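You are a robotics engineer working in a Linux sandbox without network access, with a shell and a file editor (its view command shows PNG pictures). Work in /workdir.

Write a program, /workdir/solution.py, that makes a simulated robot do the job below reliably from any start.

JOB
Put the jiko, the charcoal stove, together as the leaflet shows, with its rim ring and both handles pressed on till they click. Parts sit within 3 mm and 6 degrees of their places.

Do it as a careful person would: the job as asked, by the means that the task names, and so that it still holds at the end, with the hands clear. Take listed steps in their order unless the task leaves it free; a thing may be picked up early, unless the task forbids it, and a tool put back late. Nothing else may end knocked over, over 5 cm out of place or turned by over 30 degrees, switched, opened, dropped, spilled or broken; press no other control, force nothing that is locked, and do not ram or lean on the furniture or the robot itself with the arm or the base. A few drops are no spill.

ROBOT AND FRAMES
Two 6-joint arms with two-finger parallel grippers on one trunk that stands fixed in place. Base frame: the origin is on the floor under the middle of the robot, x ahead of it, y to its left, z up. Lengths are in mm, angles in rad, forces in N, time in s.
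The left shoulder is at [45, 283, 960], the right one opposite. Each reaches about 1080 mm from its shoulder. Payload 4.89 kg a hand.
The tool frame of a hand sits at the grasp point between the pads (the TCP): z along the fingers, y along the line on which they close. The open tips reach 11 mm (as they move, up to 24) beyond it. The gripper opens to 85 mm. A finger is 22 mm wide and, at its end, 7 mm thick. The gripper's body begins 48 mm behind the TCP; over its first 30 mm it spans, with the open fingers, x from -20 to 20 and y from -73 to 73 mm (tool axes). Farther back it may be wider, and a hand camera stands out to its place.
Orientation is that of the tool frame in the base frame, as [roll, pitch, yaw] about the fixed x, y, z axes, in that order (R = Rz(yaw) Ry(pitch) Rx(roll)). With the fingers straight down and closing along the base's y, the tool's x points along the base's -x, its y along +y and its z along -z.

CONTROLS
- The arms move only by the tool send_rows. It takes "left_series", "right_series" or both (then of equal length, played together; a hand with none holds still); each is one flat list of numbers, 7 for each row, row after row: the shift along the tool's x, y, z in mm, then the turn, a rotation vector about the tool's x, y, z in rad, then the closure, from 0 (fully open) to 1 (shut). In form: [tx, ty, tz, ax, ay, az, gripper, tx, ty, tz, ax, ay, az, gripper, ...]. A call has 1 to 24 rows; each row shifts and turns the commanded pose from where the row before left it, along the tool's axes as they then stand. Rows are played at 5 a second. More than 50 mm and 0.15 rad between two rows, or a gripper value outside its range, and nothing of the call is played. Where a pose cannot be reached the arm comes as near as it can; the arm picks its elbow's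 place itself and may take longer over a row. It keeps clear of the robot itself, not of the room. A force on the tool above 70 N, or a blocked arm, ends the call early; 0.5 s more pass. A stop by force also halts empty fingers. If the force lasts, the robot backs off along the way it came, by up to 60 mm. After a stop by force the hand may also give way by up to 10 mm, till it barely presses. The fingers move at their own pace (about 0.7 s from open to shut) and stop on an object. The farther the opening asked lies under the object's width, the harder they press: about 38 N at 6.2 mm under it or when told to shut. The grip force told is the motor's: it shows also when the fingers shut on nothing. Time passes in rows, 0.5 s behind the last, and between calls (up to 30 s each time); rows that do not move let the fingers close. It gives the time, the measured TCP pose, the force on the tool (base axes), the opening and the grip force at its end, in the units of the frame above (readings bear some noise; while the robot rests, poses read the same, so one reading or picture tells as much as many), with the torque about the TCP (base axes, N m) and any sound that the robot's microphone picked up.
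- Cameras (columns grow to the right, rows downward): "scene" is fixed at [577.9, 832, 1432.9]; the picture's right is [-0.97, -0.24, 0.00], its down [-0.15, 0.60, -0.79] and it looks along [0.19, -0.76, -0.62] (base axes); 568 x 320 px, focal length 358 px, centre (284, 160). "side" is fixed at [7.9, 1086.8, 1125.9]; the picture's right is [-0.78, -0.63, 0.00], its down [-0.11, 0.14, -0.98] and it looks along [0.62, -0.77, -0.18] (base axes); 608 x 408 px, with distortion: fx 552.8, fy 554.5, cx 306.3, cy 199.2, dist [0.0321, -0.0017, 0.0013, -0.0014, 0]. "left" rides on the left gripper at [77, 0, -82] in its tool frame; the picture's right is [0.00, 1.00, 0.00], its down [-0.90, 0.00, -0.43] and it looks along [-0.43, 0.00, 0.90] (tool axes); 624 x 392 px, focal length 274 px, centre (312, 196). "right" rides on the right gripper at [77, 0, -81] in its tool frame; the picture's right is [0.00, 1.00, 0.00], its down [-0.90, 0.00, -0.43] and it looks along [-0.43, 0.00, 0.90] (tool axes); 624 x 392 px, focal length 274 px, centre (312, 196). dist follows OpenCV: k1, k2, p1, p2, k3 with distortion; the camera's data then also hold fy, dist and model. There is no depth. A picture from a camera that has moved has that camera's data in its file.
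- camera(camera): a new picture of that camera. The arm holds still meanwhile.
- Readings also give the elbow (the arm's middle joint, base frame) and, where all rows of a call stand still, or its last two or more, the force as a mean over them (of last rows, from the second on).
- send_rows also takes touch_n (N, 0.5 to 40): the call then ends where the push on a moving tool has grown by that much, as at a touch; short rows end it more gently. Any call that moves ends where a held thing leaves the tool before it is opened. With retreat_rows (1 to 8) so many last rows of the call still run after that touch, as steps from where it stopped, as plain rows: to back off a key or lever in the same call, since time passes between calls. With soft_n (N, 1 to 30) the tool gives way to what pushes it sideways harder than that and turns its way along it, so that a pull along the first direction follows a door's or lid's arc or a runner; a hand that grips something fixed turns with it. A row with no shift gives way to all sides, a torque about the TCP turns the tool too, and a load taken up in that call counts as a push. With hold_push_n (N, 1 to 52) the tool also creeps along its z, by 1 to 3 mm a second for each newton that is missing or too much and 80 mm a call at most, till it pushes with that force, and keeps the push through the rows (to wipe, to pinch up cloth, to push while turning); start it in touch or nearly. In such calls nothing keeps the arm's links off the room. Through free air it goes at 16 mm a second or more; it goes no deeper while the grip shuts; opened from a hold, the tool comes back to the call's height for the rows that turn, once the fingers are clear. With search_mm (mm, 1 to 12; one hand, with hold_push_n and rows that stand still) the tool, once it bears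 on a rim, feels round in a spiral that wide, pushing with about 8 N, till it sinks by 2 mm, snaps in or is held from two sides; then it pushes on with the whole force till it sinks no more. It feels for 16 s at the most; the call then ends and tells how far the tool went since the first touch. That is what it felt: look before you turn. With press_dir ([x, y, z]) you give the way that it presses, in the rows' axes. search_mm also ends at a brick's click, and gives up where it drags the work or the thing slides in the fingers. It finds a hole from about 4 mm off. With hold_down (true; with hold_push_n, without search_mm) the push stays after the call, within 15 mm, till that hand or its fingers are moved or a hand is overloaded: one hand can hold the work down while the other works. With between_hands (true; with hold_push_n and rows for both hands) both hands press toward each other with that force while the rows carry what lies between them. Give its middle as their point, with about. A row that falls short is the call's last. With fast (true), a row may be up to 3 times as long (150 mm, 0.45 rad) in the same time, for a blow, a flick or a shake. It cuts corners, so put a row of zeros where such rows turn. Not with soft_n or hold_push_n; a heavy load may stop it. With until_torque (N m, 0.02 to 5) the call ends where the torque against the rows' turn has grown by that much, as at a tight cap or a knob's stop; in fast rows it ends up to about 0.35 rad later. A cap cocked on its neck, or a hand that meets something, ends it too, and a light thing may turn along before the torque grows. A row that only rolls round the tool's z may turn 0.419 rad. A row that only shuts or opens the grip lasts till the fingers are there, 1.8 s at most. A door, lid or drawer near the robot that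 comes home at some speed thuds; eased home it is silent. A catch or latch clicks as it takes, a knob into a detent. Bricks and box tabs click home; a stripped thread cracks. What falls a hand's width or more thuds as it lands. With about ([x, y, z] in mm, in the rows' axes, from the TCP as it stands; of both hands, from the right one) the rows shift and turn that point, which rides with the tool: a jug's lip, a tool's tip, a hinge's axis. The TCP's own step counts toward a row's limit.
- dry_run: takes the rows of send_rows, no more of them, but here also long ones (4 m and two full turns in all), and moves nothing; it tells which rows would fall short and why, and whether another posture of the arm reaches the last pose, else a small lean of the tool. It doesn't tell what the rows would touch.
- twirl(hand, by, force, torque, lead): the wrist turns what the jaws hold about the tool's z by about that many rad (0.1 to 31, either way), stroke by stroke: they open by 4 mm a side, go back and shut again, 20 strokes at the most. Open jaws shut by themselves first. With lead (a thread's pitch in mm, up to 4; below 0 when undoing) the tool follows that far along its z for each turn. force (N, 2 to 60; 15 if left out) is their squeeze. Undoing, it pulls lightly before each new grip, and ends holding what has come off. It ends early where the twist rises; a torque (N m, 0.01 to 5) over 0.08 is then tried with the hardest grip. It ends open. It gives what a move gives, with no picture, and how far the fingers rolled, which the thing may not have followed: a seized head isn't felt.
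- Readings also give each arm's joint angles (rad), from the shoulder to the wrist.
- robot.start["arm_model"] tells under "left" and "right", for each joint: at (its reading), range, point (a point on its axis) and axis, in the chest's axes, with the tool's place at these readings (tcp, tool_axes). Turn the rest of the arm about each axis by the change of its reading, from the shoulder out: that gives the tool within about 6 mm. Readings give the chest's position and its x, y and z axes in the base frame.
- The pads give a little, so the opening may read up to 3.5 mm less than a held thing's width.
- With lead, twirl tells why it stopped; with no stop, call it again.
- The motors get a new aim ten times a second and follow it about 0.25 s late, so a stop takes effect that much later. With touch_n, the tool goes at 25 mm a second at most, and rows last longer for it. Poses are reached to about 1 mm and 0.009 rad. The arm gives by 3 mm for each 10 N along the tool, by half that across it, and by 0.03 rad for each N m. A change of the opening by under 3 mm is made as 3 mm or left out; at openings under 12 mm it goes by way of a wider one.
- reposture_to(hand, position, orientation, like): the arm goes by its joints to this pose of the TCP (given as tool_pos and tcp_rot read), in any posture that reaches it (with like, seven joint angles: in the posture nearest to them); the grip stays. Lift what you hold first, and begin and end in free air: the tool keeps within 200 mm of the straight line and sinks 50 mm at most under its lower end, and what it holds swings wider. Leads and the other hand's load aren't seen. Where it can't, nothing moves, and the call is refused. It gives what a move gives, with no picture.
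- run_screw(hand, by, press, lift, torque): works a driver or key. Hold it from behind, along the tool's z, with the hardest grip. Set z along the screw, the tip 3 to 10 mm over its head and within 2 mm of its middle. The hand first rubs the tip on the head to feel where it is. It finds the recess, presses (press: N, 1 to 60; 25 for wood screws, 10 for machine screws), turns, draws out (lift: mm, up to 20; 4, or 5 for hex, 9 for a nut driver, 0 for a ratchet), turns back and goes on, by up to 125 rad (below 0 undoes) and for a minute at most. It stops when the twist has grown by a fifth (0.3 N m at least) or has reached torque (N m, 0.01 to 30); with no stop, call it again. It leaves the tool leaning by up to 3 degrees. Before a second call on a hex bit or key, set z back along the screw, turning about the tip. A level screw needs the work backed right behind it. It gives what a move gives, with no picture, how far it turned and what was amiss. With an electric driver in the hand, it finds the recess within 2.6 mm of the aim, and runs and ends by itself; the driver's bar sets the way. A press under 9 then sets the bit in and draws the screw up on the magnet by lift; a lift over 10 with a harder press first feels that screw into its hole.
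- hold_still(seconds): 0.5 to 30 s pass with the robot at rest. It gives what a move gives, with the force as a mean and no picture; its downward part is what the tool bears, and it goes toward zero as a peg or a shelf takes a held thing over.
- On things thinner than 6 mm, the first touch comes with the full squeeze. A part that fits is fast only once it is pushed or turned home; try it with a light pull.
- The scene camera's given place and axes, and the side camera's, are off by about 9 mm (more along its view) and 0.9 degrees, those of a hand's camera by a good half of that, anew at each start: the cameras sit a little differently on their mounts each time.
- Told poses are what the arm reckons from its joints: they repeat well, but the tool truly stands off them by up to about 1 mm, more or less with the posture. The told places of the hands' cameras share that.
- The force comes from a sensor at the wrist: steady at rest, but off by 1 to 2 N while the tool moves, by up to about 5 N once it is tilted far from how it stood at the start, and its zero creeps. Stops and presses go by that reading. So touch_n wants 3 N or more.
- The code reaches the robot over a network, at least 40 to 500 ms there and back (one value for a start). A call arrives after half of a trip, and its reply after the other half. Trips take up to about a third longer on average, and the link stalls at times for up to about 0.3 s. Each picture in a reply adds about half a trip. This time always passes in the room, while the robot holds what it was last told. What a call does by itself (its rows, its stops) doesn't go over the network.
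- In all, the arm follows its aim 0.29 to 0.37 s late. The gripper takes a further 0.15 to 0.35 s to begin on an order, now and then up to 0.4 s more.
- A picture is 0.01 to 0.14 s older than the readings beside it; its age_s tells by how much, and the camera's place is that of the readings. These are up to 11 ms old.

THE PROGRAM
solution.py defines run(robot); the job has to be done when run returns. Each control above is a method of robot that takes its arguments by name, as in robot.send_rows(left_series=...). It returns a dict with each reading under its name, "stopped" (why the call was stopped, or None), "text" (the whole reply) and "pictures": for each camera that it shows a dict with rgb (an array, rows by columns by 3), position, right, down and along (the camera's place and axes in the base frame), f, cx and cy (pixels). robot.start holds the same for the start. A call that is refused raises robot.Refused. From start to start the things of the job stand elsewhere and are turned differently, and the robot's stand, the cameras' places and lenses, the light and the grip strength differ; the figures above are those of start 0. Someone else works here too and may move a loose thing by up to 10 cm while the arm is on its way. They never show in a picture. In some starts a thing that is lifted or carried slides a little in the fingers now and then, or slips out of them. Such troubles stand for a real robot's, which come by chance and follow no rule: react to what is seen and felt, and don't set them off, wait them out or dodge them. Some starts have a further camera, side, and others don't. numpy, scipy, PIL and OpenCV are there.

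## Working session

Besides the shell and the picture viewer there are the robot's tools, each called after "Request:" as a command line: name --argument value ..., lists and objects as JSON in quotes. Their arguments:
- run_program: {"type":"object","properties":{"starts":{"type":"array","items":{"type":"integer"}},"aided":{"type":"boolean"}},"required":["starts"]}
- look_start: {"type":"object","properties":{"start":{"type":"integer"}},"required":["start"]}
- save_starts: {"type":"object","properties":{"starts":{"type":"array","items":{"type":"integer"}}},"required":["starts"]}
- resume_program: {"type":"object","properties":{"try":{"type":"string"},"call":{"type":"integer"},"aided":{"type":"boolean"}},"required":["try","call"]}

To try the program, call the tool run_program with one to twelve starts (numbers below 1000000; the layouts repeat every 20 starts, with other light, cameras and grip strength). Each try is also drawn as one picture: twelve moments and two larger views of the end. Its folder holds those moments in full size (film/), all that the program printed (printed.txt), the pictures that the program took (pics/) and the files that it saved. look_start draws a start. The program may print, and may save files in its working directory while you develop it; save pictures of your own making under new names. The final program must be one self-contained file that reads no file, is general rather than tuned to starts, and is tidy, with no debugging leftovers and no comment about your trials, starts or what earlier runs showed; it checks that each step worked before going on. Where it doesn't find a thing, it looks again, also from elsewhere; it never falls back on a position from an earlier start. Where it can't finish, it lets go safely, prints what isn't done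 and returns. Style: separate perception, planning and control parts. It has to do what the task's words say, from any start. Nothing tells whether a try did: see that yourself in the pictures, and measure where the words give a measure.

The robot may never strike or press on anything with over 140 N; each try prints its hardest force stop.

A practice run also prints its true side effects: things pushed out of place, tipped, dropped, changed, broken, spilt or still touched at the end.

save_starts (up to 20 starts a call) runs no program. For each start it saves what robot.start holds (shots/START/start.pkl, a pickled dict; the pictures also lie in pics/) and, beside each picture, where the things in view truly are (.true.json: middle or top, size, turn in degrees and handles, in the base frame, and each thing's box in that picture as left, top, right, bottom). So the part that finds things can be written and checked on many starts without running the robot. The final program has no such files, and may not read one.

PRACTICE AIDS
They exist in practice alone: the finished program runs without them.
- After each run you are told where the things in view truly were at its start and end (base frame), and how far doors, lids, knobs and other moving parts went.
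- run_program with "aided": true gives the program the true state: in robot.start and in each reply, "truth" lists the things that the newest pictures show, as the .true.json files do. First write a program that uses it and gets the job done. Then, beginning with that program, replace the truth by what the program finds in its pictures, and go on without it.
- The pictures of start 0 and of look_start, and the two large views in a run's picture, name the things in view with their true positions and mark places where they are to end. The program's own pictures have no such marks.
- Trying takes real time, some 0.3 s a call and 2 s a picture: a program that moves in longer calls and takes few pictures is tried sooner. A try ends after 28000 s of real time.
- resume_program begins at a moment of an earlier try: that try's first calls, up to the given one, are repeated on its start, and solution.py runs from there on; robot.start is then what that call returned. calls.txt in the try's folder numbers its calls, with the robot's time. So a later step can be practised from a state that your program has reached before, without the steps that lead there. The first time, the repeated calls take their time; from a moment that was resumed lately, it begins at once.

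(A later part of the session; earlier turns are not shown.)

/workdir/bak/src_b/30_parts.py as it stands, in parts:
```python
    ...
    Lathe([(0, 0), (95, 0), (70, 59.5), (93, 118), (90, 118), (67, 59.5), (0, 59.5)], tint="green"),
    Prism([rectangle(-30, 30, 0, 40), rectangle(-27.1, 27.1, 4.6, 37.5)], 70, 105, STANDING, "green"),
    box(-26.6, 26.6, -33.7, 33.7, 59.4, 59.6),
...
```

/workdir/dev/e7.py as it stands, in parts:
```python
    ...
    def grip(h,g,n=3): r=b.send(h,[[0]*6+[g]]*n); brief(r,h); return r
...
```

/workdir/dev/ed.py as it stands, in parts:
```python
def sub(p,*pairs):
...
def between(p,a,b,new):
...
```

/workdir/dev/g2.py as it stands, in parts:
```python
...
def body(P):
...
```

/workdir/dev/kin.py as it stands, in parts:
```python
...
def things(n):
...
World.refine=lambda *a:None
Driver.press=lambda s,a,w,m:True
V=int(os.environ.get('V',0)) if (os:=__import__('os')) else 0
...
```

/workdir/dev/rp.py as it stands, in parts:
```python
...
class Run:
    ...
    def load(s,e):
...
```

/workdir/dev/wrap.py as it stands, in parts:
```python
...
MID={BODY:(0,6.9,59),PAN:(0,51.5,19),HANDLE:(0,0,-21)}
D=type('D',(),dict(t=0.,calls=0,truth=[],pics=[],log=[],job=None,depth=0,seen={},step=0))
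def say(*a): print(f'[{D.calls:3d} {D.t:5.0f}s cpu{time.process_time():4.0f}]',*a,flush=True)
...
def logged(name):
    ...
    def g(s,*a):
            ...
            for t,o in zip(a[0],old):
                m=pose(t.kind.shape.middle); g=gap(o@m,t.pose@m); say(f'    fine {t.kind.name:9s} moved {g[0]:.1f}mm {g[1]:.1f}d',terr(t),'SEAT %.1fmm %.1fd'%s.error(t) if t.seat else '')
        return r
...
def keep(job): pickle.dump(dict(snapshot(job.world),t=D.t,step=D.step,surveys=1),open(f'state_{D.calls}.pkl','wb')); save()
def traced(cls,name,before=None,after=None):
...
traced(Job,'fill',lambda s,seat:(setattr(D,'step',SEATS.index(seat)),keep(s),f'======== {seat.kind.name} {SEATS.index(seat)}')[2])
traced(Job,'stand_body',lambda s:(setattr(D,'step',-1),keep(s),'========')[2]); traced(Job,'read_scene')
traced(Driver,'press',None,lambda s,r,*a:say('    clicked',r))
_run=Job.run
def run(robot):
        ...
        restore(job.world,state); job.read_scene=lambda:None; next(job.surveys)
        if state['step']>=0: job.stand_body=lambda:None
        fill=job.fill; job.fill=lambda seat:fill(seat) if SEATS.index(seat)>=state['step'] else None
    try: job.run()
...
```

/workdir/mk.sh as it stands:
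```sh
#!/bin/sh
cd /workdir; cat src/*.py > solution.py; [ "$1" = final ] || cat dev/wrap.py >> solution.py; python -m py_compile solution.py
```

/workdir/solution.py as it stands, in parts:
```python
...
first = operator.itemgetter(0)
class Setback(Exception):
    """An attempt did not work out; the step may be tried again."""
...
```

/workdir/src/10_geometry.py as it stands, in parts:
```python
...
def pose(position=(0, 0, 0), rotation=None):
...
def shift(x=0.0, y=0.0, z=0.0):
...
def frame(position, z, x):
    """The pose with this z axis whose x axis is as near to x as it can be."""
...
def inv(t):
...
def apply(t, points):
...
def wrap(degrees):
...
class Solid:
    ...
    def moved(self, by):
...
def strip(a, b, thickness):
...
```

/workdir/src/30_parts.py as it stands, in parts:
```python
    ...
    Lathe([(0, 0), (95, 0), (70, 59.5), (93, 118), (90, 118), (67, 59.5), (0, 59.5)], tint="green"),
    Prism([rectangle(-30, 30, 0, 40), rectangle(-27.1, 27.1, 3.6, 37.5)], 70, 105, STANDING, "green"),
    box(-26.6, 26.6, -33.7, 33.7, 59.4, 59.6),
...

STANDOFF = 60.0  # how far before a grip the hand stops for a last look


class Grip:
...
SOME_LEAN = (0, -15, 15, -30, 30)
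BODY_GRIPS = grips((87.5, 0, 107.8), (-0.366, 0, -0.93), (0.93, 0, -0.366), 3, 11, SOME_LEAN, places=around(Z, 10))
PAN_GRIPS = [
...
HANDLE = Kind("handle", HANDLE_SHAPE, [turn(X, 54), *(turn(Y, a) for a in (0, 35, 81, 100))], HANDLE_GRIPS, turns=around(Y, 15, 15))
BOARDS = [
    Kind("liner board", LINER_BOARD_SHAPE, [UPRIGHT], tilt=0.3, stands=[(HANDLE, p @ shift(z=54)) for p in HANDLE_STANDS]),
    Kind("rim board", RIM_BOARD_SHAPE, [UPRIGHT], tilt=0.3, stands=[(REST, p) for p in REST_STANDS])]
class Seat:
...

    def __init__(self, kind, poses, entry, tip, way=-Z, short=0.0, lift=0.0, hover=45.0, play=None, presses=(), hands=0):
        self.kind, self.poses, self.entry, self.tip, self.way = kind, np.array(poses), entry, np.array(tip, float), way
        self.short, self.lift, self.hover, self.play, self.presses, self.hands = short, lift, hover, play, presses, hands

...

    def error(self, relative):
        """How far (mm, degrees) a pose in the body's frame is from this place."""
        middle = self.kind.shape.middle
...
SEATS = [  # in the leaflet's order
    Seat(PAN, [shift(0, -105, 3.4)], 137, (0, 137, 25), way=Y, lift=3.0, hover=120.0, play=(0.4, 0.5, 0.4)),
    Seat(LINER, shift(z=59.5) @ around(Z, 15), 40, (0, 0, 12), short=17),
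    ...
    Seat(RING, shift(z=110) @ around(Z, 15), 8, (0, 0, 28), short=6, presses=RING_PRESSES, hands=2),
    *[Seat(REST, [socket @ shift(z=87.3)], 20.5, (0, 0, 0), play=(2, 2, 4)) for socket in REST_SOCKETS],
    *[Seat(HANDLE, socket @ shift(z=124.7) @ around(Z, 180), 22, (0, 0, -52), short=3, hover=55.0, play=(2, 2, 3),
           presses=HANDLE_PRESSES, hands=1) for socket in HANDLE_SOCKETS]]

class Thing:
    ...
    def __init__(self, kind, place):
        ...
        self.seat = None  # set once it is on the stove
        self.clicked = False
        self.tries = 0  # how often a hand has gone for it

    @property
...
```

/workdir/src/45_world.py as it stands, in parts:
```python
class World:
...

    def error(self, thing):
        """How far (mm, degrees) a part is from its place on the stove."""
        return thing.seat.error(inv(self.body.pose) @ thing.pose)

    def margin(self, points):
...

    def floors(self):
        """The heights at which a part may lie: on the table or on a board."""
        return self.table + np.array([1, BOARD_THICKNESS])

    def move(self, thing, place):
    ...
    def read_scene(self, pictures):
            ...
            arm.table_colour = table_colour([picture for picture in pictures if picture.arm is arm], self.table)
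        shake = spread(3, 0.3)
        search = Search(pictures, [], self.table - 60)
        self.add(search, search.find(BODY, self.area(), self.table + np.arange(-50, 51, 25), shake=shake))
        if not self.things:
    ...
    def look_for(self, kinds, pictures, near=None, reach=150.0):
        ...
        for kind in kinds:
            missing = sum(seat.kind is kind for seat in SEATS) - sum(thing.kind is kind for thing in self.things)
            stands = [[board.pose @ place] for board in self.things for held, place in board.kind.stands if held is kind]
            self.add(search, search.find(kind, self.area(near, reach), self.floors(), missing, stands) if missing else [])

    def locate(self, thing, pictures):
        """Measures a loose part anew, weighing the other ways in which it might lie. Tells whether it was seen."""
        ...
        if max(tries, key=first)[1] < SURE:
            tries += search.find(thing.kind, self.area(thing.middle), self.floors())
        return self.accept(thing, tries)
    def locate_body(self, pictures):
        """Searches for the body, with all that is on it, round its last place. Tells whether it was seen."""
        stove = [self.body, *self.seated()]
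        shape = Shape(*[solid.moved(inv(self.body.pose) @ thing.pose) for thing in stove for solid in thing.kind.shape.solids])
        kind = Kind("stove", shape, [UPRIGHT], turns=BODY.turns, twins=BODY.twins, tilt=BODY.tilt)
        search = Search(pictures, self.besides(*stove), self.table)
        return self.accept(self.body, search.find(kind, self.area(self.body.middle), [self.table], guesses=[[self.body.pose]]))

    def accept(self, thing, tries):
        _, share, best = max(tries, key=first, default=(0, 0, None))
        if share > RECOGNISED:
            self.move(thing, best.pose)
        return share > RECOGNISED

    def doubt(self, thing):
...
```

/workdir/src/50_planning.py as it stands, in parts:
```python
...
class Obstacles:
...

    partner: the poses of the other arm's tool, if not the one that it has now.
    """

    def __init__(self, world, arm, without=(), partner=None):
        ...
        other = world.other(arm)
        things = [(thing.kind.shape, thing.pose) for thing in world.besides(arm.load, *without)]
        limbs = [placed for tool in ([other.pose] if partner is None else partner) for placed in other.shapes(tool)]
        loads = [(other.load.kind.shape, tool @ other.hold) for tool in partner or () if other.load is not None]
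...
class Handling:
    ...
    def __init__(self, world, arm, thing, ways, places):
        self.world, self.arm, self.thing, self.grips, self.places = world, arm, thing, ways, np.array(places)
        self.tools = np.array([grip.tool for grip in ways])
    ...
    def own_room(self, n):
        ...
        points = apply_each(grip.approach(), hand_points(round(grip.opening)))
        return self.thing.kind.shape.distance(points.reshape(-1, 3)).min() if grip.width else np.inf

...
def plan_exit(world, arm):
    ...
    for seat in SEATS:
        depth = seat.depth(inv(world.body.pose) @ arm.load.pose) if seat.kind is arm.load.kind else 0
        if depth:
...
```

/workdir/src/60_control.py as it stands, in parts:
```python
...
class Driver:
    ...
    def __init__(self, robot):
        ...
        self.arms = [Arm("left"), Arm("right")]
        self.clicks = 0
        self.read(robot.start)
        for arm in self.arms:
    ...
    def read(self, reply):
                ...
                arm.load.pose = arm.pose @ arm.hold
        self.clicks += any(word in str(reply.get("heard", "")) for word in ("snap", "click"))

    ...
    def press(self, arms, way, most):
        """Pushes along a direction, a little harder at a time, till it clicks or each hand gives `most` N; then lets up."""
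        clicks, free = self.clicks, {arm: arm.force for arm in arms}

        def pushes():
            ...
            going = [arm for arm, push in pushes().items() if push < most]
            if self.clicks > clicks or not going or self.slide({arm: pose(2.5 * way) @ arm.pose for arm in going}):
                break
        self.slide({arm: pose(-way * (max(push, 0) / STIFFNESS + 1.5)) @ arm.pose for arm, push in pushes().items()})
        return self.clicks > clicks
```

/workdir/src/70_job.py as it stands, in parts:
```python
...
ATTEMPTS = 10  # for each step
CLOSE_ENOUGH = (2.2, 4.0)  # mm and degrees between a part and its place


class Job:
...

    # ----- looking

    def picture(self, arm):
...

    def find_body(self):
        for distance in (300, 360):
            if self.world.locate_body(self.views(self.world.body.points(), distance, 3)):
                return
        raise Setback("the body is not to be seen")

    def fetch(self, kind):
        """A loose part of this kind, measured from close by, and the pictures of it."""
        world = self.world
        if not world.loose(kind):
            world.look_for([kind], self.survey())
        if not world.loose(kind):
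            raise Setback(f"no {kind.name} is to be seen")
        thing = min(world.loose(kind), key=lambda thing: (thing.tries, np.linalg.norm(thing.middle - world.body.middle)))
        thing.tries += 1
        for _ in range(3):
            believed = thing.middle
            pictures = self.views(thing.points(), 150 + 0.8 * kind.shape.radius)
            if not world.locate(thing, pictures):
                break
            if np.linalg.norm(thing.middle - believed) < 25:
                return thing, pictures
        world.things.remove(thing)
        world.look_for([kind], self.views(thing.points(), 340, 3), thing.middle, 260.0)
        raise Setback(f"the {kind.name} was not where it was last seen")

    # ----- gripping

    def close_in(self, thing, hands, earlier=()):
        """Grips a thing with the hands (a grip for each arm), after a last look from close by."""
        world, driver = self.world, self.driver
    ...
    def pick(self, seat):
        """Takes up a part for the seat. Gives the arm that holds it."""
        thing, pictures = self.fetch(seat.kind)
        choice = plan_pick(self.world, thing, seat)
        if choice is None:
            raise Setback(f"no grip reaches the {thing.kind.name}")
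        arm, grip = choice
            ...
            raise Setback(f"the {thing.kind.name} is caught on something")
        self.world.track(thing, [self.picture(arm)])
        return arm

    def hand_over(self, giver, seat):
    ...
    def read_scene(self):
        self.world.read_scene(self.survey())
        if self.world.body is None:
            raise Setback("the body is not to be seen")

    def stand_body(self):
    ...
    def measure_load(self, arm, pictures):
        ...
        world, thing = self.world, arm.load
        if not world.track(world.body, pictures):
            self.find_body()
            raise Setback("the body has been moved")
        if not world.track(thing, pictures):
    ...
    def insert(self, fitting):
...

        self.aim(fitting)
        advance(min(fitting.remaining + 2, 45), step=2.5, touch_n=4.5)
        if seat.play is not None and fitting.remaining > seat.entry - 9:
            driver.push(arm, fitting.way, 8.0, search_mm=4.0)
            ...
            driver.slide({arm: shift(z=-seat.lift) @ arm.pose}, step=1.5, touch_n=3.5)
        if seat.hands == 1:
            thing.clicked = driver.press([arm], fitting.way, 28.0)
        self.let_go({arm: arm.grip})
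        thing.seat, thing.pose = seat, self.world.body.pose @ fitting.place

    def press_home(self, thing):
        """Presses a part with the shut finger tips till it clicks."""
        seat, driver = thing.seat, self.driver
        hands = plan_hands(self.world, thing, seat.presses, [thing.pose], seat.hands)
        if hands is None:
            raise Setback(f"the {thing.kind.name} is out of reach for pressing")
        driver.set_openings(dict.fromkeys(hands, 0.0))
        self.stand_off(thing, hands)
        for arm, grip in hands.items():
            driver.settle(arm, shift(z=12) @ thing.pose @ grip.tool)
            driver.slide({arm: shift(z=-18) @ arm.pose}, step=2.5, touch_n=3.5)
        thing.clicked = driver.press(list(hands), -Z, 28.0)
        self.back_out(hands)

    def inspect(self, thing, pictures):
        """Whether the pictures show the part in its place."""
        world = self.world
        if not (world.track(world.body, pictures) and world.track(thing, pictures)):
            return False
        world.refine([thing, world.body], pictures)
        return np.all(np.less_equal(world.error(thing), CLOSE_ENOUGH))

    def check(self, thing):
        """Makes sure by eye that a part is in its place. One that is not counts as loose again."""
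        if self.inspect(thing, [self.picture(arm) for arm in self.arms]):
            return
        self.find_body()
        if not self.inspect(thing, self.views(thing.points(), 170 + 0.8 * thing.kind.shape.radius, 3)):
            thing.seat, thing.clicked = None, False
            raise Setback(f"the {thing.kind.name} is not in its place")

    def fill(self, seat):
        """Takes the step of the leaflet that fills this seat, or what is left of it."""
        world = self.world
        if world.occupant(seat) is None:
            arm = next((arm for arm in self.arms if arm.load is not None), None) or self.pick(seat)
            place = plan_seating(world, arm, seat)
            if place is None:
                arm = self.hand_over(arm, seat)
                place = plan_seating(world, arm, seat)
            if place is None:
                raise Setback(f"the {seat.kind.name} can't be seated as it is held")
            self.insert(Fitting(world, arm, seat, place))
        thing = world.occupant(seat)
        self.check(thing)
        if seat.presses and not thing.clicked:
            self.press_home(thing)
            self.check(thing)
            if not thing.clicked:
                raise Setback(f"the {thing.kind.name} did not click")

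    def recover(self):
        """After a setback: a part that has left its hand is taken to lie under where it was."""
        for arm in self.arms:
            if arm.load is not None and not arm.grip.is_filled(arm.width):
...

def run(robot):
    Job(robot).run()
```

View /workdir/m.png

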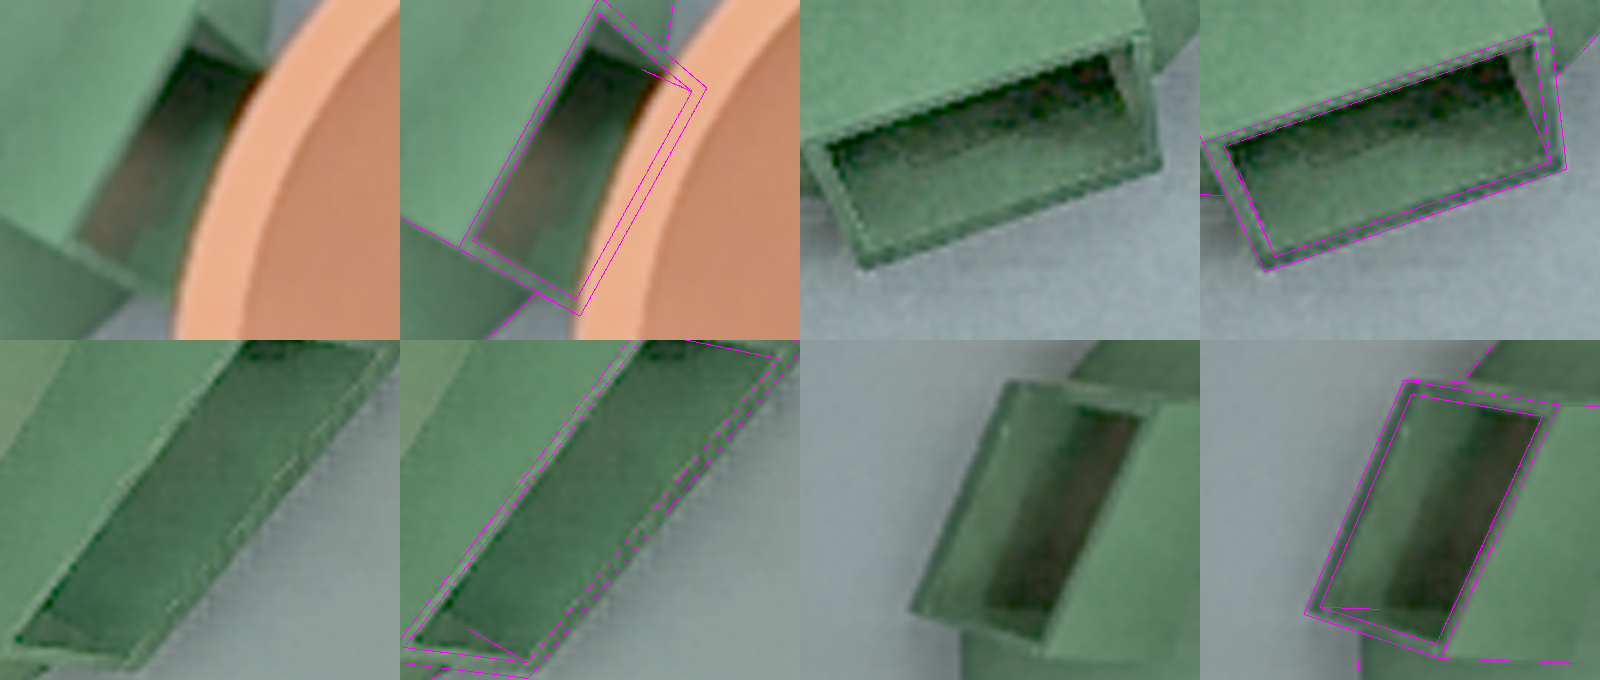

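```bash
cd /workdir; cat dev/ed.py; cat > /tmp/e.py <<'E'
exec(open('dev/ed.py').read())
sub('src/30_parts.py',"rectangle(-27.1, 27.1, 3.6, 37.5)","rectangle(-27.1, 27.1, 4.6, 37.5)",
"Seat(PAN, [shift(0, -105, 3.4)], 137, (0, 137, 25), way=Y, lift=3.0,","Seat(PAN, [shift(0, -105, 5.4)], 137, (0, 137, 25), way=Y, lift=1.5,",
"BODY_GRIPS = grips((87.5, 0, 107.8), (-0.366, 0, -0.93), (0.93, 0, -0.366), 3, 11, SOME_LEAN, places=around(Z, 10))",
"""BODY_GRIPS = [
    *grips((87.5, 0, 107.8), (-0.366, 0, -0.93), (0.93, 0, -0.366), 3, 11, SOME_LEAN, places=around(Z, 10)),
    *grips((0, 0, 83), -Z, Y, 26.6, 7, range(-75, 76, 15), 2, places=HANDLE_SOCKETS)]""",
"""        self.clicked = False
""","""        self.clicked = False
        self.lost = False  # whether the last pictures failed to show it
""")
sub('src/45_world.py',
'''    def error(self, thing):
        """How far (mm, degrees) a part is from its place on the stove."""
        return thing.seat.error(inv(self.body.pose) @ thing.pose)
''','''    def missing(self, kind):
        return sum(seat.kind is kind for seat in SEATS) - sum(thing.kind is kind for thing in self.things)

    def on_body(self, thing):
        """A thing's pose in the body's frame."""
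        return inv(self.body.pose) @ thing.pose

    def is_over_body(self, thing):
        return np.linalg.norm((thing.middle - self.body.pose[:3, 3])[:2]) < 150 and thing.points(300)[:, 2].min() > self.table + 40

    def whole(self, thing):
        """The shape of a thing; that of the body takes in the parts on it."""
        if thing is not self.body:
            return thing.kind.shape
        return Shape(*[solid.moved(self.on_body(part)) for part in (thing, *self.seated()) for solid in part.kind.shape.solids])
''',
'''    def floors(self):
        """The heights at which a part may lie: on the table or on a board."""
        return self.table + np.array([1, BOARD_THICKNESS])
''','''    def floors(self, near=None):
        """The heights at which a part may lie: on the table, on a board and, near the stove, on its levels."""
        by_stove = near is not None and np.linalg.norm((near - self.body.pose[:3, 3])[:2]) < 150
        return self.table + np.array([1, BOARD_THICKNESS, *((60, 78, 98, 118, 136) if by_stove else ())])

    def let_fall(self, thing):
        """Takes a part that has left a hand to lie on whatever is under it."""
        points = thing.points(300)
        for drop in np.arange(0, max(points[:, 2].min() - self.table, 0) + 1, 2.0):
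            if any(other.kind.shape.distance(apply(inv(other.pose), points - (drop + 2) * Z)).min() < -1 for other in self.besides(thing)):
                break
        thing.pose, thing.tries = shift(z=-drop) @ thing.pose, 0
''',
'''            missing = sum(seat.kind is kind for seat in SEATS) - sum(thing.kind is kind for thing in self.things)
            stands = [[board.pose @ place] for board in self.things for held, place in board.kind.stands if held is kind]
            self.add(search, search.find(kind, self.area(near, reach), self.floors(), missing, stands) if missing else [])
''','''            stands = [[board.pose @ place] for board in self.things for held, place in board.kind.stands if held is kind]
            if self.missing(kind):
                self.add(search, search.find(kind, self.area(near, reach), self.floors(near), self.missing(kind), stands))
''',
"self.area(thing.middle), self.floors())","self.area(thing.middle), self.floors(thing.middle))",
'''        stove = [self.body, *self.seated()]
        shape = Shape(*[solid.moved(inv(self.body.pose) @ thing.pose) for thing in stove for solid in thing.kind.shape.solids])
        kind = Kind("stove", shape, [UPRIGHT], turns=BODY.turns, twins=BODY.twins, tilt=BODY.tilt)
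        search = Search(pictures, self.besides(*stove), self.table)
''','''        kind = Kind("stove", self.whole(self.body), [UPRIGHT], turns=BODY.turns, twins=BODY.twins, tilt=BODY.tilt)
        search = Search(pictures, self.besides(self.body, *self.seated()), self.table)
''',
'''        if share > RECOGNISED:
            self.move(thing, best.pose)
        return share > RECOGNISED
''','''        thing.lost = share <= RECOGNISED
        if not thing.lost:
            self.move(thing, best.pose)
        return not thing.lost
''')
sub('src/30_parts.py',
'''    def error(self, relative):
        """How far (mm, degrees) a pose in the body's frame is from this place."""''',
'''    def holds(self, relative):
        """Whether a part at this pose in the body's frame counts as in its place."""
        return bool(np.all(np.less_equal(self.error(relative), CLOSE_ENOUGH)))

    def error(self, relative):
        """How far (mm, degrees) a pose in the body's frame is from this place."""''',
"STANDOFF = 60.0  # how far before a grip the hand stops for a last look\n",
"STANDOFF = 60.0  # how far before a grip the hand stops for a last look\nCLOSE_ENOUGH = (2.4, 4.5)  # mm and degrees between a part and its place\n",
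"BOARDS = [\n","PARTS = (LINER, GRATE, RING, PAN, REST, HANDLE)\nBOARDS = [\n")
sub('src/50_planning.py',
"    partner: the poses of the other arm's tool, if not the one that it has now.\n","    without: things to leave out (with the body, all that is on it);\n    partner: the poses of the other arm's tool, if not the one that it has now.\n",
"        things = [(thing.kind.shape, thing.pose) for thing in world.besides(arm.load, *without)]\n",
"        without = [arm.load, *without, *(world.seated() if world.body in without else ())]\n        things = [(thing.kind.shape, thing.pose) for thing in world.besides(*without)]\n",
"self.world, self.arm, self.thing, self.grips, self.places = world, arm, thing, ways, np.array(places)","self.world, self.arm, self.shape, self.grips, self.places = world, arm, world.whole(thing), ways, np.array(places)",
"self.thing.kind.shape.distance(points","self.shape.distance(points",
"seat.depth(inv(world.body.pose) @ arm.load.pose)","seat.depth(world.on_body(arm.load))")
sub('src/60_control.py',
"        self.clicks = 0\n","        self.clicked = False  # whether a click was heard since this was last cleared\n",
'self.clicks += any(','self.clicked |= any(',
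'''        clicks, free = self.clicks, {arm: arm.force for arm in arms}
''','''        free = {arm: arm.force for arm in arms}
''',"if self.clicks > clicks or not going","if self.clicked or not going",
'''        return self.clicks > clicks
''','''
    def relax(self, arm, free):
        """Gives way to the level push on the tool, till the force reads as it did in free air."""
        for _ in range(3):
            push = (arm.force - free) * [1, 1, 0]
            if np.linalg.norm(push) > 3:
                self.slide({arm: pose(push / (3 * STIFFNESS)) @ arm.pose})
''')
f='src/70_job.py'
sub(f,"CLOSE_ENOUGH = (2.2, 4.0)  # mm and degrees between a part and its place\n","",
'''    # ----- looking
''','''    def rise(self):
        """Lifts the hands, with their loads, higher than anything of the job stands."""
        for arm in self.arms:
            lowest = min(arm.pose[2, 3] - 25, np.inf if arm.load is None else arm.load.points(300)[:, 2].min())
            if lowest < self.world.table + 165:
                self.driver.slide({arm: shift(z=self.world.table + 170 - lowest) @ arm.pose}, touch_n=12.0)

    # ----- looking
''')
between(f,"    def find_body(self):","    # ----- gripping",'''    def find_body(self):
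        self.rise()
        for distance in (300, 360):
            if self.world.locate_body(self.views(self.world.body.points(), distance, 3)):
                return
        raise Setback("the body is not to be seen")

    def fetch(self, seat):
        """A loose part for this seat, measured from close by, and the pictures of it. One that lies on the stove comes first."""
        world, kind = self.world, seat.kind
        if not world.loose(kind):
            world.look_for([kind], self.survey())
        if not world.loose(kind):
            raise Setback(f"no {kind.name} is to be seen")
        thing = min(world.loose(kind), key=lambda thing: (not world.is_over_body(thing), thing.tries,
                                                          np.linalg.norm(thing.middle - world.body.middle)))
        thing.tries += 1
        for _ in range(3):
            believed = thing.middle
            pictures = self.views(thing.points(), 150 + 0.8 * kind.shape.radius)
            if not world.locate(thing, pictures):
                break
            if np.linalg.norm(thing.middle - believed) < 25:
                return thing, pictures
        pictures = self.views(thing.points(), 340, 3)
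        world.things.remove(thing)
        world.look_for([kind], pictures, thing.middle, 260.0)
        raise Setback(f"the {kind.name} was not where it was last seen")

''')
sub(f,'''        """Takes up a part for the seat. Gives the arm that holds it."""
        thing, pictures = self.fetch(seat.kind)
        choice = plan_pick(self.world, thing, seat)
        if choice is None:
''','''        """Takes up a part for the seat, unless it is found to lie there already."""
        thing, pictures = self.fetch(seat)
        if seat.holds(self.world.on_body(thing)):
            thing.seat = seat
            return
        choice = plan_pick(self.world, thing, seat)
        if choice is None:
            self.stand_body()
''','''        self.world.track(thing, [self.picture(arm)])
        return arm
''','''        self.world.track(thing, [self.picture(arm)])
''',
'''        self.world.read_scene(self.survey())
        if self.world.body is None:
            raise Setback("the body is not to be seen")
''','''        world = self.world
        world.read_scene(self.survey())
        if world.body is None:
            raise Setback("the body is not to be seen")
        if any(map(world.missing, PARTS)):
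            world.look_for(PARTS, self.survey())
''',
'''        if not world.track(world.body, pictures):
            self.find_body()
            raise Setback("the body has been moved")''','''        if not world.track(world.body, pictures):
            raise Setback("the body has been moved")''',
'''        self.aim(fitting)
''','''        self.aim(fitting)
        free, driver.clicked = arm.force, False
''',
'''        if seat.hands == 1:
            thing.clicked = driver.press([arm], fitting.way, 28.0)
        self.let_go({arm: arm.grip})
        thing.seat, thing.pose = seat, self.world.body.pose @ fitting.place
''','''        if seat.hands == 1:
            driver.press([arm], fitting.way, 28.0)
        driver.relax(arm, free)
        thing.seat = seat
        self.let_go({arm: arm.grip})
        thing.pose, thing.clicked = self.world.body.pose @ fitting.place, bool(seat.presses) and driver.clicked
''',
'''        if hands is None:
            raise Setback(f"the {thing.kind.name} is out of reach for pressing")
''','''        if hands is None:
            self.stand_body()
            raise Setback(f"the {thing.kind.name} is out of reach for pressing")
        driver.clicked = False
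''',
'''        thing.clicked = driver.press(list(hands), -Z, 28.0)
''','''        driver.press(list(hands), -Z, 28.0)
        thing.clicked = driver.clicked
''')
between(f,"    def inspect(self, thing, pictures):","def run(robot):",'''    def inspect(self, thing, pictures):
        """Whether the pictures show the part in its place."""
        world = self.world
        if not (world.track(world.body, pictures) and world.track(thing, pictures)):
            return False
        world.refine([thing, world.body], pictures)
        return thing.seat.holds(world.on_body(thing))

    def check(self, thing):
        """Makes sure by eye that a part is in its place. One that is not, and has not clicked, counts as loose again."""
        if self.inspect(thing, [self.picture(arm) for arm in self.arms]):
            return
        self.find_body()
        if not self.inspect(thing, self.views(thing.points(), 170 + 0.8 * thing.kind.shape.radius, 3)) and not thing.clicked:
            thing.seat, thing.tries = None, -1
            raise Setback(f"the {thing.kind.name} is not in its place")

    def holder(self):
        return next((arm for arm in self.arms if arm.load is not None), None)

    def fill(self, seat):
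        """Takes the step of the leaflet that fills this seat, or what is left of it."""
        world = self.world
        if world.occupant(seat) is None and self.holder() is None:
            self.pick(seat)
        if world.occupant(seat) is None:
            arm = self.holder()
            place = plan_seating(world, arm, seat)
            if place is None:
                arm = self.hand_over(arm, seat)
                place = plan_seating(world, arm, seat)
            if place is None:
                raise Setback(f"the {seat.kind.name} can't be seated as it is held")
            self.insert(Fitting(world, arm, seat, place))
        thing = world.occupant(seat)
        self.check(thing)
        if seat.presses and not thing.clicked:
            self.press_home(thing)
            self.check(thing)
            if not thing.clicked:
                raise Setback(f"the {thing.kind.name} did not click")

    def review(self):
        """A last look at the stove. A part that only rests in a socket and has since left its place is fitted again."""
        pictures = self.views(self.world.body.points(), 280, 4)
        for seat in SEATS:
            thing = self.world.occupant(seat)
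            if seat.play is not None and not seat.presses and (thing is None or not self.inspect(thing, pictures)):
                self.fill(seat)

    def recover(self):
        """After a setback: gives up a part that has left its hand, and finds the body again if it was lost."""
        for arm in self.arms:
            if arm.load is not None and not arm.grip.is_filled(arm.width):
                thing, arm.load = arm.load, None
                self.world.let_fall(thing)
                self.rise()
        if self.world.body is not None and self.world.body.lost:
            self.find_body()

    def attempt(self, step, *arguments):
        """Tries a step till it works. Gives the last setback if it never does."""
        trouble = None
        for _ in range(ATTEMPTS):
            try:
                if trouble:
                    self.recover()
                return step(*arguments)
            except Setback as setback:
                trouble = setback
        return trouble

    def leave(self, arm):
        if arm.load is not None:
            self.set_down(arm)
        self.park(arm)

    def run(self):
        steps = [("finding the parts", self.read_scene), ("standing the body within reach", self.stand_body),
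                 *((f"fitting the {seat.name}", functools.partial(self.fill, seat)) for seat in SEATS),
                 ("the last look", self.review)]
        for number, (_, step) in enumerate(steps):
            trouble = self.attempt(step)
            if trouble:
                print(f"Not done: {', '.join(name for name, _ in steps[number:])}. Last setback: {trouble}.")
                break
        for arm in sorted(self.arms, key=lambda arm: arm.load is None):
            self.attempt(self.leave, arm)


''')
sub('src/30_parts.py',
"    def __init__(self, kind, poses, entry, tip, way=-Z, short=0.0, lift=0.0, hover=45.0, play=None, presses=(), hands=0):\n",
"    def __init__(self, kind, poses, entry, tip, way=-Z, short=0.0, lift=0.0, hover=45.0, play=None, presses=(), hands=0, which=\"\"):\n        self.name = f\"{which} {kind.name}\".strip()\n",
"play=(2, 2, 4)) for socket in REST_SOCKETS],","play=(2, 2, 4), which=which)\n      for socket, which in zip(REST_SOCKETS, (\"back\", \"left\", \"right\"))],",
"presses=HANDLE_PRESSES, hands=1) for socket in HANDLE_SOCKETS]]","presses=HANDLE_PRESSES, hands=1, which=which) for socket, which in zip(HANDLE_SOCKETS, (\"right\", \"left\"))]]")
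sub('dev/wrap.py',"'SEAT %.1fmm %.1fd'%s.error(t)","'SEAT %.1fmm %.1fd'%t.seat.error(s.on_body(t))",
"traced(Driver,'press',None,lambda s,r,*a:say('    clicked',r))","traced(Driver,'press',None,lambda s,r,*a:say('    clicked',s.clicked)); traced(Job,'review'); traced(Job,'recover')",
"traced(Job,'stand_body',lambda s:(setattr(D,'step',-1),keep(s),'========')[2])","traced(Job,'stand_body',lambda s:(keep(s),'========')[1])","seen={},step=0)","seen={},step=-1)",
"        if state['step']>=0: job.stand_body=lambda:None\n","        if state['step']>=0: job.stand_body=lambda:vars(job).pop('stand_body') and None\n")
sub('dev/kin.py',"Driver.press=lambda s,a,w,m:True","Driver.press=lambda s,a,w,m:setattr(s,'clicked',True)")
E
python /tmp/e.py; ./mk.sh; time python dev/kin.py 1 5 13
```

```text
def sub(p,*pairs):
    p='/workdir/src/'+p if '/' not in p else p
    s=open(p).read()
    for a,b in zip(pairs[::2],pairs[1::2]):
        assert s.count(a)==1,(p,a,s.count(a)); s=s.replace(a,b)
    open(p,'w').write(s)
def between(p,a,b,new):
    p='/workdir/src/'+p if '/' not in p else p
    s=open(p).read(); assert s.count(a)==1,(a,s.count(a)); i=s.index(a); j=s.index(b,i+1) if b else len(s); open(p,'w').write(s[:i]+new+s[j:])
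layout 1
       plan_route -> None 1.0s
       plan_route -> None 0.9s
       plan_seating -> None 0.0s
   t 611 calls 211 pics 121 body [769.2  44.8] -97 cpu {'route': 4, 'stand': 0, 'view': 13, 'pick': 5, 'exit': 0, 'seating': 0, 'hands': 3, 'handover': 0}
layout 5
       plan_seating -> None 0.0s
   t 610 calls 222 pics 125 body [847.  40.] -90 cpu {'route': 1, 'stand': 0, 'hands': 1, 'carry': 0, 'view': 9, 'pick': 3, 'exit': 0, 'seating': 0, 'handover': 0}
layout 13
       plan_route -> None 0.4s
       plan_route -> None 0.3s
       plan_route -> None 0.4s
       plan_route -> None 0.4s
       plan_view -> None 1.7s
   t 605 calls 214 pics 123 body [795.  -0.] -90 cpu {'route': 3, 'stand': 0, 'hands': 2, 'carry': 0, 'view': 11, 'pick': 4, 'exit': 0, 'seating': 0}
real	0m54.582s
user	0m54.642s
sys	0m0.060s
```

```bash
cd /workdir; python - <<'E'
exec(open('dev/ed.py').read())
sub('src/45_world.py','''        shake = spread(3, 0.3)
        search = Search(pictures, [], self.table - 60)
''','''        self.things, self.body, shake = [], None, spread(3, 0.3)
        search = Search(pictures, [], self.table - 60)
''')
E
./mk.sh
```

```text
(no output)
```

Request:
run_program --starts '[200,202,203,204,205,206,207,208,209,213]' --aided true

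```text
start 200: the program ran to its end; ended at 999 s after 473 calls; force stops 0; side effects: none; picture: runs/015_start200/film.png
truly, at the start (base frame, mm): jiko body middle [911.0, 14.0, 799.0], turned -89.0 degrees; ash pan middle [718.0, -479.0, 759.0], turned -65.0 degrees; clay liner middle [880.0, -235.0, 786.0], turned -90.0 degrees; iron grate middle [690.0, -181.0, 764.0], turned -5.0 degrees; pot rest middle [709.0, 440.0, 781.0], turned -89.0 degrees; pot rest middle [711.0, 353.0, 781.0], turned -89.0 degrees; pot rest middle [712.0, 266.0, 781.0], turned -89.0 degrees; rim ring middle [872.0, 321.0, 763.0], turned 108.0 degrees; wooden handle middle [889.0, -379.0, 756.0], turned 81.0 degrees; wooden handle middle [862.0, -475.0, 747.0], turned -7.0 degrees; liner board middle [830.0, -280.0, 756.0], turned -90.0 degrees; rim board middle [831.0, 358.0, 756.0], turned -89.0 degrees
truly, at the end (base frame, mm): jiko body middle [858.0, 40.0, 799.0], turned -91.0 degrees; ash pan middle [798.0, 41.0, 765.0], turned -91.0 degrees; clay liner middle [851.0, 40.0, 837.0], turned -65.0 degrees; iron grate middle [852.0, 42.0, 827.0], turned -12.0 degrees; pot rest middle [808.0, -33.0, 861.0], turned -121.0 degrees; pot rest middle [808.0, 114.0, 861.0], turned 117.0 degrees; pot rest middle [936.0, 40.0, 861.0], turned -2.0 degrees; rim ring middle [851.0, 40.0, 864.0], turned 64.0 degrees; wooden handle middle [850.0, -88.0, 844.0], turned -91.0 degrees; wooden handle middle [852.0, 168.0, 844.0], turned -90.0 degrees; rim board middle [832.0, 358.0, 756.0], turned -89.0 degrees
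s cpu  53]        stopped in row 12 (left hand): TOUCH | heard None l [850.9 176.5 882.6] F[-1.3 -0.7 -0.8] w19.6
[448   944s cpu  53]   press 
[453   951s cpu  53]        None | heard snap l [851.3 176.3 878.4] F[ 0.5 -2.4 13.6] w19.6
[454   952s cpu  53]     clicked True
[456   955s cpu  53]   let_go l [852.  176.1 878.3] F[-1.7 -0.2 -2. ] w19.6 remaining -0.0
[459   962s cpu  53]   check 
[461   962s cpu  53]     see body       147/0.94 moved 0.1mm 0.0d err [-0.3 -0.2 -0.3] yaw 0 tilt 0/0
[461   962s cpu  53]     see handle     83/0.88 moved 0.6mm 1.2d err [ 0.8  0.1 -1.1] yaw -180 tilt 1/0
[461   962s cpu  53]     fine handle    moved 0.9mm 1.0d err [ 0.6  0.6 -0.4] yaw -180 tilt 1/0 SEAT 0.3mm 1.1d
[461   962s cpu  53]     fine body      moved 0.3mm 0.0d err [-0.1  0.1 -0.3] yaw 0 tilt 0/0 
[461   962s cpu  53]   review 
[471   986s cpu  56]     see body       204/0.93 moved 0.5mm 0.1d err [ 0.3 -0.  -0.3] yaw 0 tilt 0/0
[471   986s cpu  56]     see ash pan    56/0.85 moved 0.9mm 0.2d err [-0.2  0.2 -1.1] yaw -0 tilt 0/0
[471   986s cpu  56]     fine ash pan   moved 0.6mm 0.1d err [-0.8  0.4 -1.4] yaw 0 tilt 0/0 SEAT 1.0mm 0.4d
[471   986s cpu  56]     fine body      moved 0.3mm 0.0d err [ 0.1  0.1 -0.3] yaw 0 tilt 0/0 
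[471   986s cpu  56]     see body       204/0.92 moved 0.3mm 0.0d err [ 0.4 -0.  -0.3] yaw 0 tilt 0/0
[471   986s cpu  56]     see pot rest   76/0.81 moved 2.1mm 1.1d err [ 0.9 -0.6 -3.1] yaw -0 tilt 2/0
[471   986s cpu  57]     fine pot rest  moved 2.1mm 0.4d err [ 0.5 -0.4 -1.1] yaw -1 tilt 2/0 SEAT 0.5mm 2.7d
[471   986s cpu  57]     fine body      moved 0.1mm 0.0d err [ 0.3  0.1 -0.3] yaw 0 tilt 0/0 
[471   986s cpu  57]     see body       203/0.92 moved 0.1mm 0.0d err [ 0.4 -0.  -0.3] yaw 0 tilt 0/0
[471   986s cpu  57]     see pot rest   102/0.89 moved 0.8mm 1.1d err [ 1.   0.2 -1.5] yaw 1 tilt 2/1
[471   986s cpu  57]     fine pot rest  moved 0.8mm 0.5d err [ 0.7  0.5 -0.8] yaw 1 tilt 2/1 SEAT 1.2mm 2.1d
[471   986s cpu  57]     fine body      moved 0.3mm 0.0d err [ 0.2  0.2 -0.3] yaw 0 tilt 0/0 
[471   986s cpu  58]     see body       203/0.92 moved 0.3mm 0.0d err [ 0.4 -0.  -0.3] yaw 0 tilt 0/0
[471   986s cpu  58]     see pot rest   52/0.90 moved 0.5mm 1.2d err [-0.2  0.6 -1.1] yaw -0 tilt 1/0
[471   986s cpu  58]     fine pot rest  moved 0.3mm 0.3d err [-0.4  0.8 -1.1] yaw 0 tilt 2/0 SEAT 1.0mm 1.6d
[471   986s cpu  58]     fine body      moved 0.2mm 0.0d err [ 0.2  0.1 -0.3] yaw 0 tilt 0/0 
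[473   999s cpu  58] END rss 182

start 202: the program ran to its end; ended at 851 s after 410 calls; force stops 0; side effects: none; picture: runs/015_start202/film.png
truly, at the start (base frame, mm): jiko body middle [910.0, -50.0, 799.0], turned -87.0 degrees; ash pan middle [878.0, -478.0, 768.0], turned -91.0 degrees; clay liner middle [880.0, -335.0, 786.0], turned -90.0 degrees; iron grate middle [686.0, -274.0, 764.0], turned 169.0 degrees; pot rest middle [719.0, 344.0, 781.0], turned -93.0 degrees; pot rest middle [714.0, 257.0, 781.0], turned -93.0 degrees; pot rest middle [709.0, 171.0, 781.0], turned -93.0 degrees; rim ring middle [875.0, 325.0, 763.0], turned 24.0 degrees; wooden handle middle [744.0, -529.0, 754.0], turned 131.0 degrees; wooden handle middle [826.0, -542.0, 752.0], turned 92.0 degrees; liner board middle [830.0, -380.0, 756.0], turned -90.0 degrees; rim board middle [834.0, 253.0, 756.0], turned -93.0 degrees
truly, at the end (base frame, mm): jiko body middle [853.0, -39.0, 799.0], turned -91.0 degrees; ash pan middle [794.0, -38.0, 765.0], turned -91.0 degrees; clay liner middle [846.0, -39.0, 837.0], turned -29.0 degrees; iron grate middle [845.0, -38.0, 827.0], turned -155.0 degrees; pot rest middle [719.0, 344.0, 780.0], turned -93.0 degrees; pot rest middle [714.0, 258.0, 780.0], turned -93.0 degrees; pot rest middle [709.0, 171.0, 780.0], turned -93.0 degrees; rim ring middle [847.0, -39.0, 864.0], turned -15.0 degrees; wooden handle middle [744.0, -529.0, 754.0], turned 131.0 degrees; wooden handle middle [826.0, -542.0, 752.0], turned 92.0 degrees; liner board middle [830.0, -380.0, 756.0], turned -90.0 degrees
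in row 6 (left hand): TOUCH | heard None l [709.1 165.3 819.6] F[-2.8  1.5  0.1] w24.0
[376   770s cpu  59]   SETBACK a finger met something on its way to the pot rest
[376   770s cpu  59]   recover 
[376   770s cpu  59]   fill ======== pot rest 4
[380   778s cpu  61]     see pot rest   66/0.62 66/0.62 moved 1.1mm 0.8d err [-1.5  0.2 -0.6] yaw -0 tilt 4/3
[380   778s cpu  61]   close_in pot rest w8 pt[-1.  0. 56.] l [708.4 158.8 814.5] lean 48 slack 0.33
[382   784s cpu  61]     see pot rest   23/0.86 moved 4.2mm 0.7d err [-2.1 -3.6 -2.2] yaw -0 tilt 4/3
[382   784s cpu  61]     fine pot rest  moved 3.2mm 2.5d err [-0.6 -0.2 -3.7] yaw -1 tilt 3/3 
[387   792s cpu  62]        stopped in row 6 (left hand): TOUCH | heard None l [708.2 167.6 819.7] F[-2.5  1.7 -0.8] w24.0
[388   795s cpu  62]   SETBACK a finger met something on its way to the pot rest
[388   795s cpu  62]   recover 
[388   795s cpu  62]   fill ======== pot rest 4
[392   804s cpu  64]     see pot rest   65/0.63 66/0.64 moved 3.7mm 2.8d err [-1.8  0.1 -0.1] yaw -1 tilt 4/3
[392   804s cpu  64]   close_in pot rest w8 pt[-1.  0. 56.] l [708.3 158.7 814.9] lean 48 slack 0.33
[394   810s cpu  64]     see pot rest   25/0.88 moved 3.9mm 2.1d err [-1.3 -3.2 -2.1] yaw -1 tilt 3/3
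[394   810s cpu  64]     fine pot rest  moved 1.8mm 2.1d err [-0.7 -0.4 -1.5] yaw -1 tilt 3/3 
[396   814s cpu  64]        stopped in row 6 (left hand): TOUCH | heard None l [708.9 165.1 819.5] F[-2.3  1.2 -0.3] w24.0
[397   818s cpu  64]   SETBACK a finger met something on its way to the pot rest
[397   818s cpu  64]   recover 
[397   818s cpu  64]   fill ======== pot rest 4
[401   826s cpu  66]     see pot rest   64/0.61 64/0.60 moved 1.8mm 2.0d err [-1.9  0.3 -0.4] yaw -1 tilt 4/3
[401   826s cpu  66]   close_in pot rest w8 pt[-1.  0. 56.] l [708.  158.9 814.7] lean 48 slack 0.33
[403   832s cpu  66]     see pot rest   22/0.88 moved 4.1mm 1.9d err [-1.2 -3.4 -2.1] yaw -0 tilt 4/3
[403   832s cpu  66]     fine pot rest  moved 3.3mm 1.8d err [-0.8 -0.1 -3.5] yaw -0 tilt 3/3 
[407   839s cpu  66]        stopped in row 6 (left hand): TOUCH | heard None l [709.  167.2 819.4] F[-2.   1.8 -1. ] w24.0
[408   842s cpu  66]   SETBACK a finger met something on its way to the pot rest
Not done: fitting the back pot rest, fitting the left pot rest, fitting the right pot rest, fitting the right handle, fitting the left handle, the last look. Last setback: a finger met something on its way to the pot rest.
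[410   851s cpu  66] END rss 184

start 203: the program ran to its end; ended at 927 s after 391 calls; force stops 0; side effects: none; picture: runs/015_start203/film.png
truly, at the start (base frame, mm): jiko body middle [875.0, -73.0, 799.0], turned -90.0 degrees; ash pan middle [845.0, -528.0, 767.0], turned 70.0 degrees; clay liner middle [850.0, -349.0, 786.0], turned 94.0 degrees; iron grate middle [680.0, -305.0, 764.0], turned -90.0 degrees; pot rest middle [644.0, 344.0, 781.0], turned -84.0 degrees; pot rest middle [653.0, 258.0, 781.0], turned -84.0 degrees; pot rest middle [663.0, 171.0, 781.0], turned -84.0 degrees; rim ring middle [821.0, 297.0, 763.0], turned 44.0 degrees; wooden handle middle [645.0, -441.0, 756.0], turned 148.0 degrees; wooden handle middle [672.0, -571.0, 747.0], turned 4.0 degrees; rim board middle [772.0, 275.0, 756.0], turned -84.0 degrees; red plug middle [998.0, 395.0, 746.0], turned 55.0 degrees; liner board middle [780.0, -380.0, 756.0], turned -90.0 degrees
truly, at the end (base frame, mm): jiko body middle [806.0, 20.0, 799.0], turned -90.0 degrees; ash pan middle [747.0, 20.0, 765.0], turned -90.0 degrees; clay liner middle [800.0, 20.0, 837.0], turned 126.0 degrees; iron grate middle [800.0, 19.0, 827.0], turned -74.0 degrees; pot rest middle [685.0, -98.0, 744.0], turned 125.0 degrees; pot rest middle [756.0, 94.0, 861.0], turned 120.0 degrees; pot rest middle [885.0, 20.0, 861.0], turned 0.0 degrees; rim ring middle [800.0, 20.0, 864.0], turned 31.0 degrees; wooden handle middle [645.0, -441.0, 756.0], turned 148.0 degrees; wooden handle middle [672.0, -571.0, 747.0], turned 4.0 degrees; liner board middle [780.0, -380.0, 756.0], turned -90.0 degrees
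1, 0.5])]
[355   851s cpu  50]   let_go l [799.3 148.2 842. ] F[  0.8  -0.1 -17.3] w26.8 r [ 800.  -109.2  841.8] F[ -1.8   1.1 -16.6] w26.8
[360   861s cpu  51]     see body       184/0.95 moved 0.1mm 0.1d err [ 0.5 -0.2  1.6] yaw 0 tilt 0/0
[360   861s cpu  51]   SETBACK no grip reaches the pot rest
[360   861s cpu  51]   recover 
[360   861s cpu  51]   fill ======== pot rest 6
[364   871s cpu  51]     see pot rest   189/0.95 moved 0.6mm 0.5d err [-0.5 -0.6  0. ] yaw -0 tilt 90/90
[364   871s cpu  51]   stand_body ========
[364   871s cpu  51]   SETBACK no grip reaches the pot rest
[364   871s cpu  51]   recover 
[364   871s cpu  51]   fill ======== pot rest 6
[368   878s cpu  52]     see pot rest   173/0.89 moved 0.2mm 0.4d err [-0.3 -0.7  0.1] yaw -0 tilt 90/90
[368   878s cpu  52]   stand_body ========
[368   878s cpu  52]   SETBACK no grip reaches the pot rest
[368   878s cpu  52]   recover 
[368   878s cpu  52]   fill ======== pot rest 6
[372   885s cpu  53]     see pot rest   174/0.88 moved 0.3mm 0.2d err [-0.5 -0.4  0.1] yaw -0 tilt 90/90
[372   885s cpu  53]   stand_body ========
[372   885s cpu  53]   SETBACK no grip reaches the pot rest
[372   885s cpu  53]   recover 
[372   885s cpu  53]   fill ======== pot rest 6
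[376   892s cpu  53]     see pot rest   178/0.90 moved 0.2mm 0.1d err [-0.6 -0.4  0.3] yaw -0 tilt 90/90
[376   892s cpu  53]   stand_body ========
[376   892s cpu  53]   SETBACK no grip reaches the pot rest
[376   892s cpu  53]   recover 
[376   892s cpu  53]   fill ======== pot rest 6
[380   899s cpu  54]     see pot rest   177/0.91 moved 0.3mm 0.0d err [-0.4 -0.6  0.2] yaw -0 tilt 90/90
[380   899s cpu  54]   stand_body ========
[380   899s cpu  54]   SETBACK no grip reaches the pot rest
[380   899s cpu  54]   recover 
[380   899s cpu  54]   fill ======== pot rest 6
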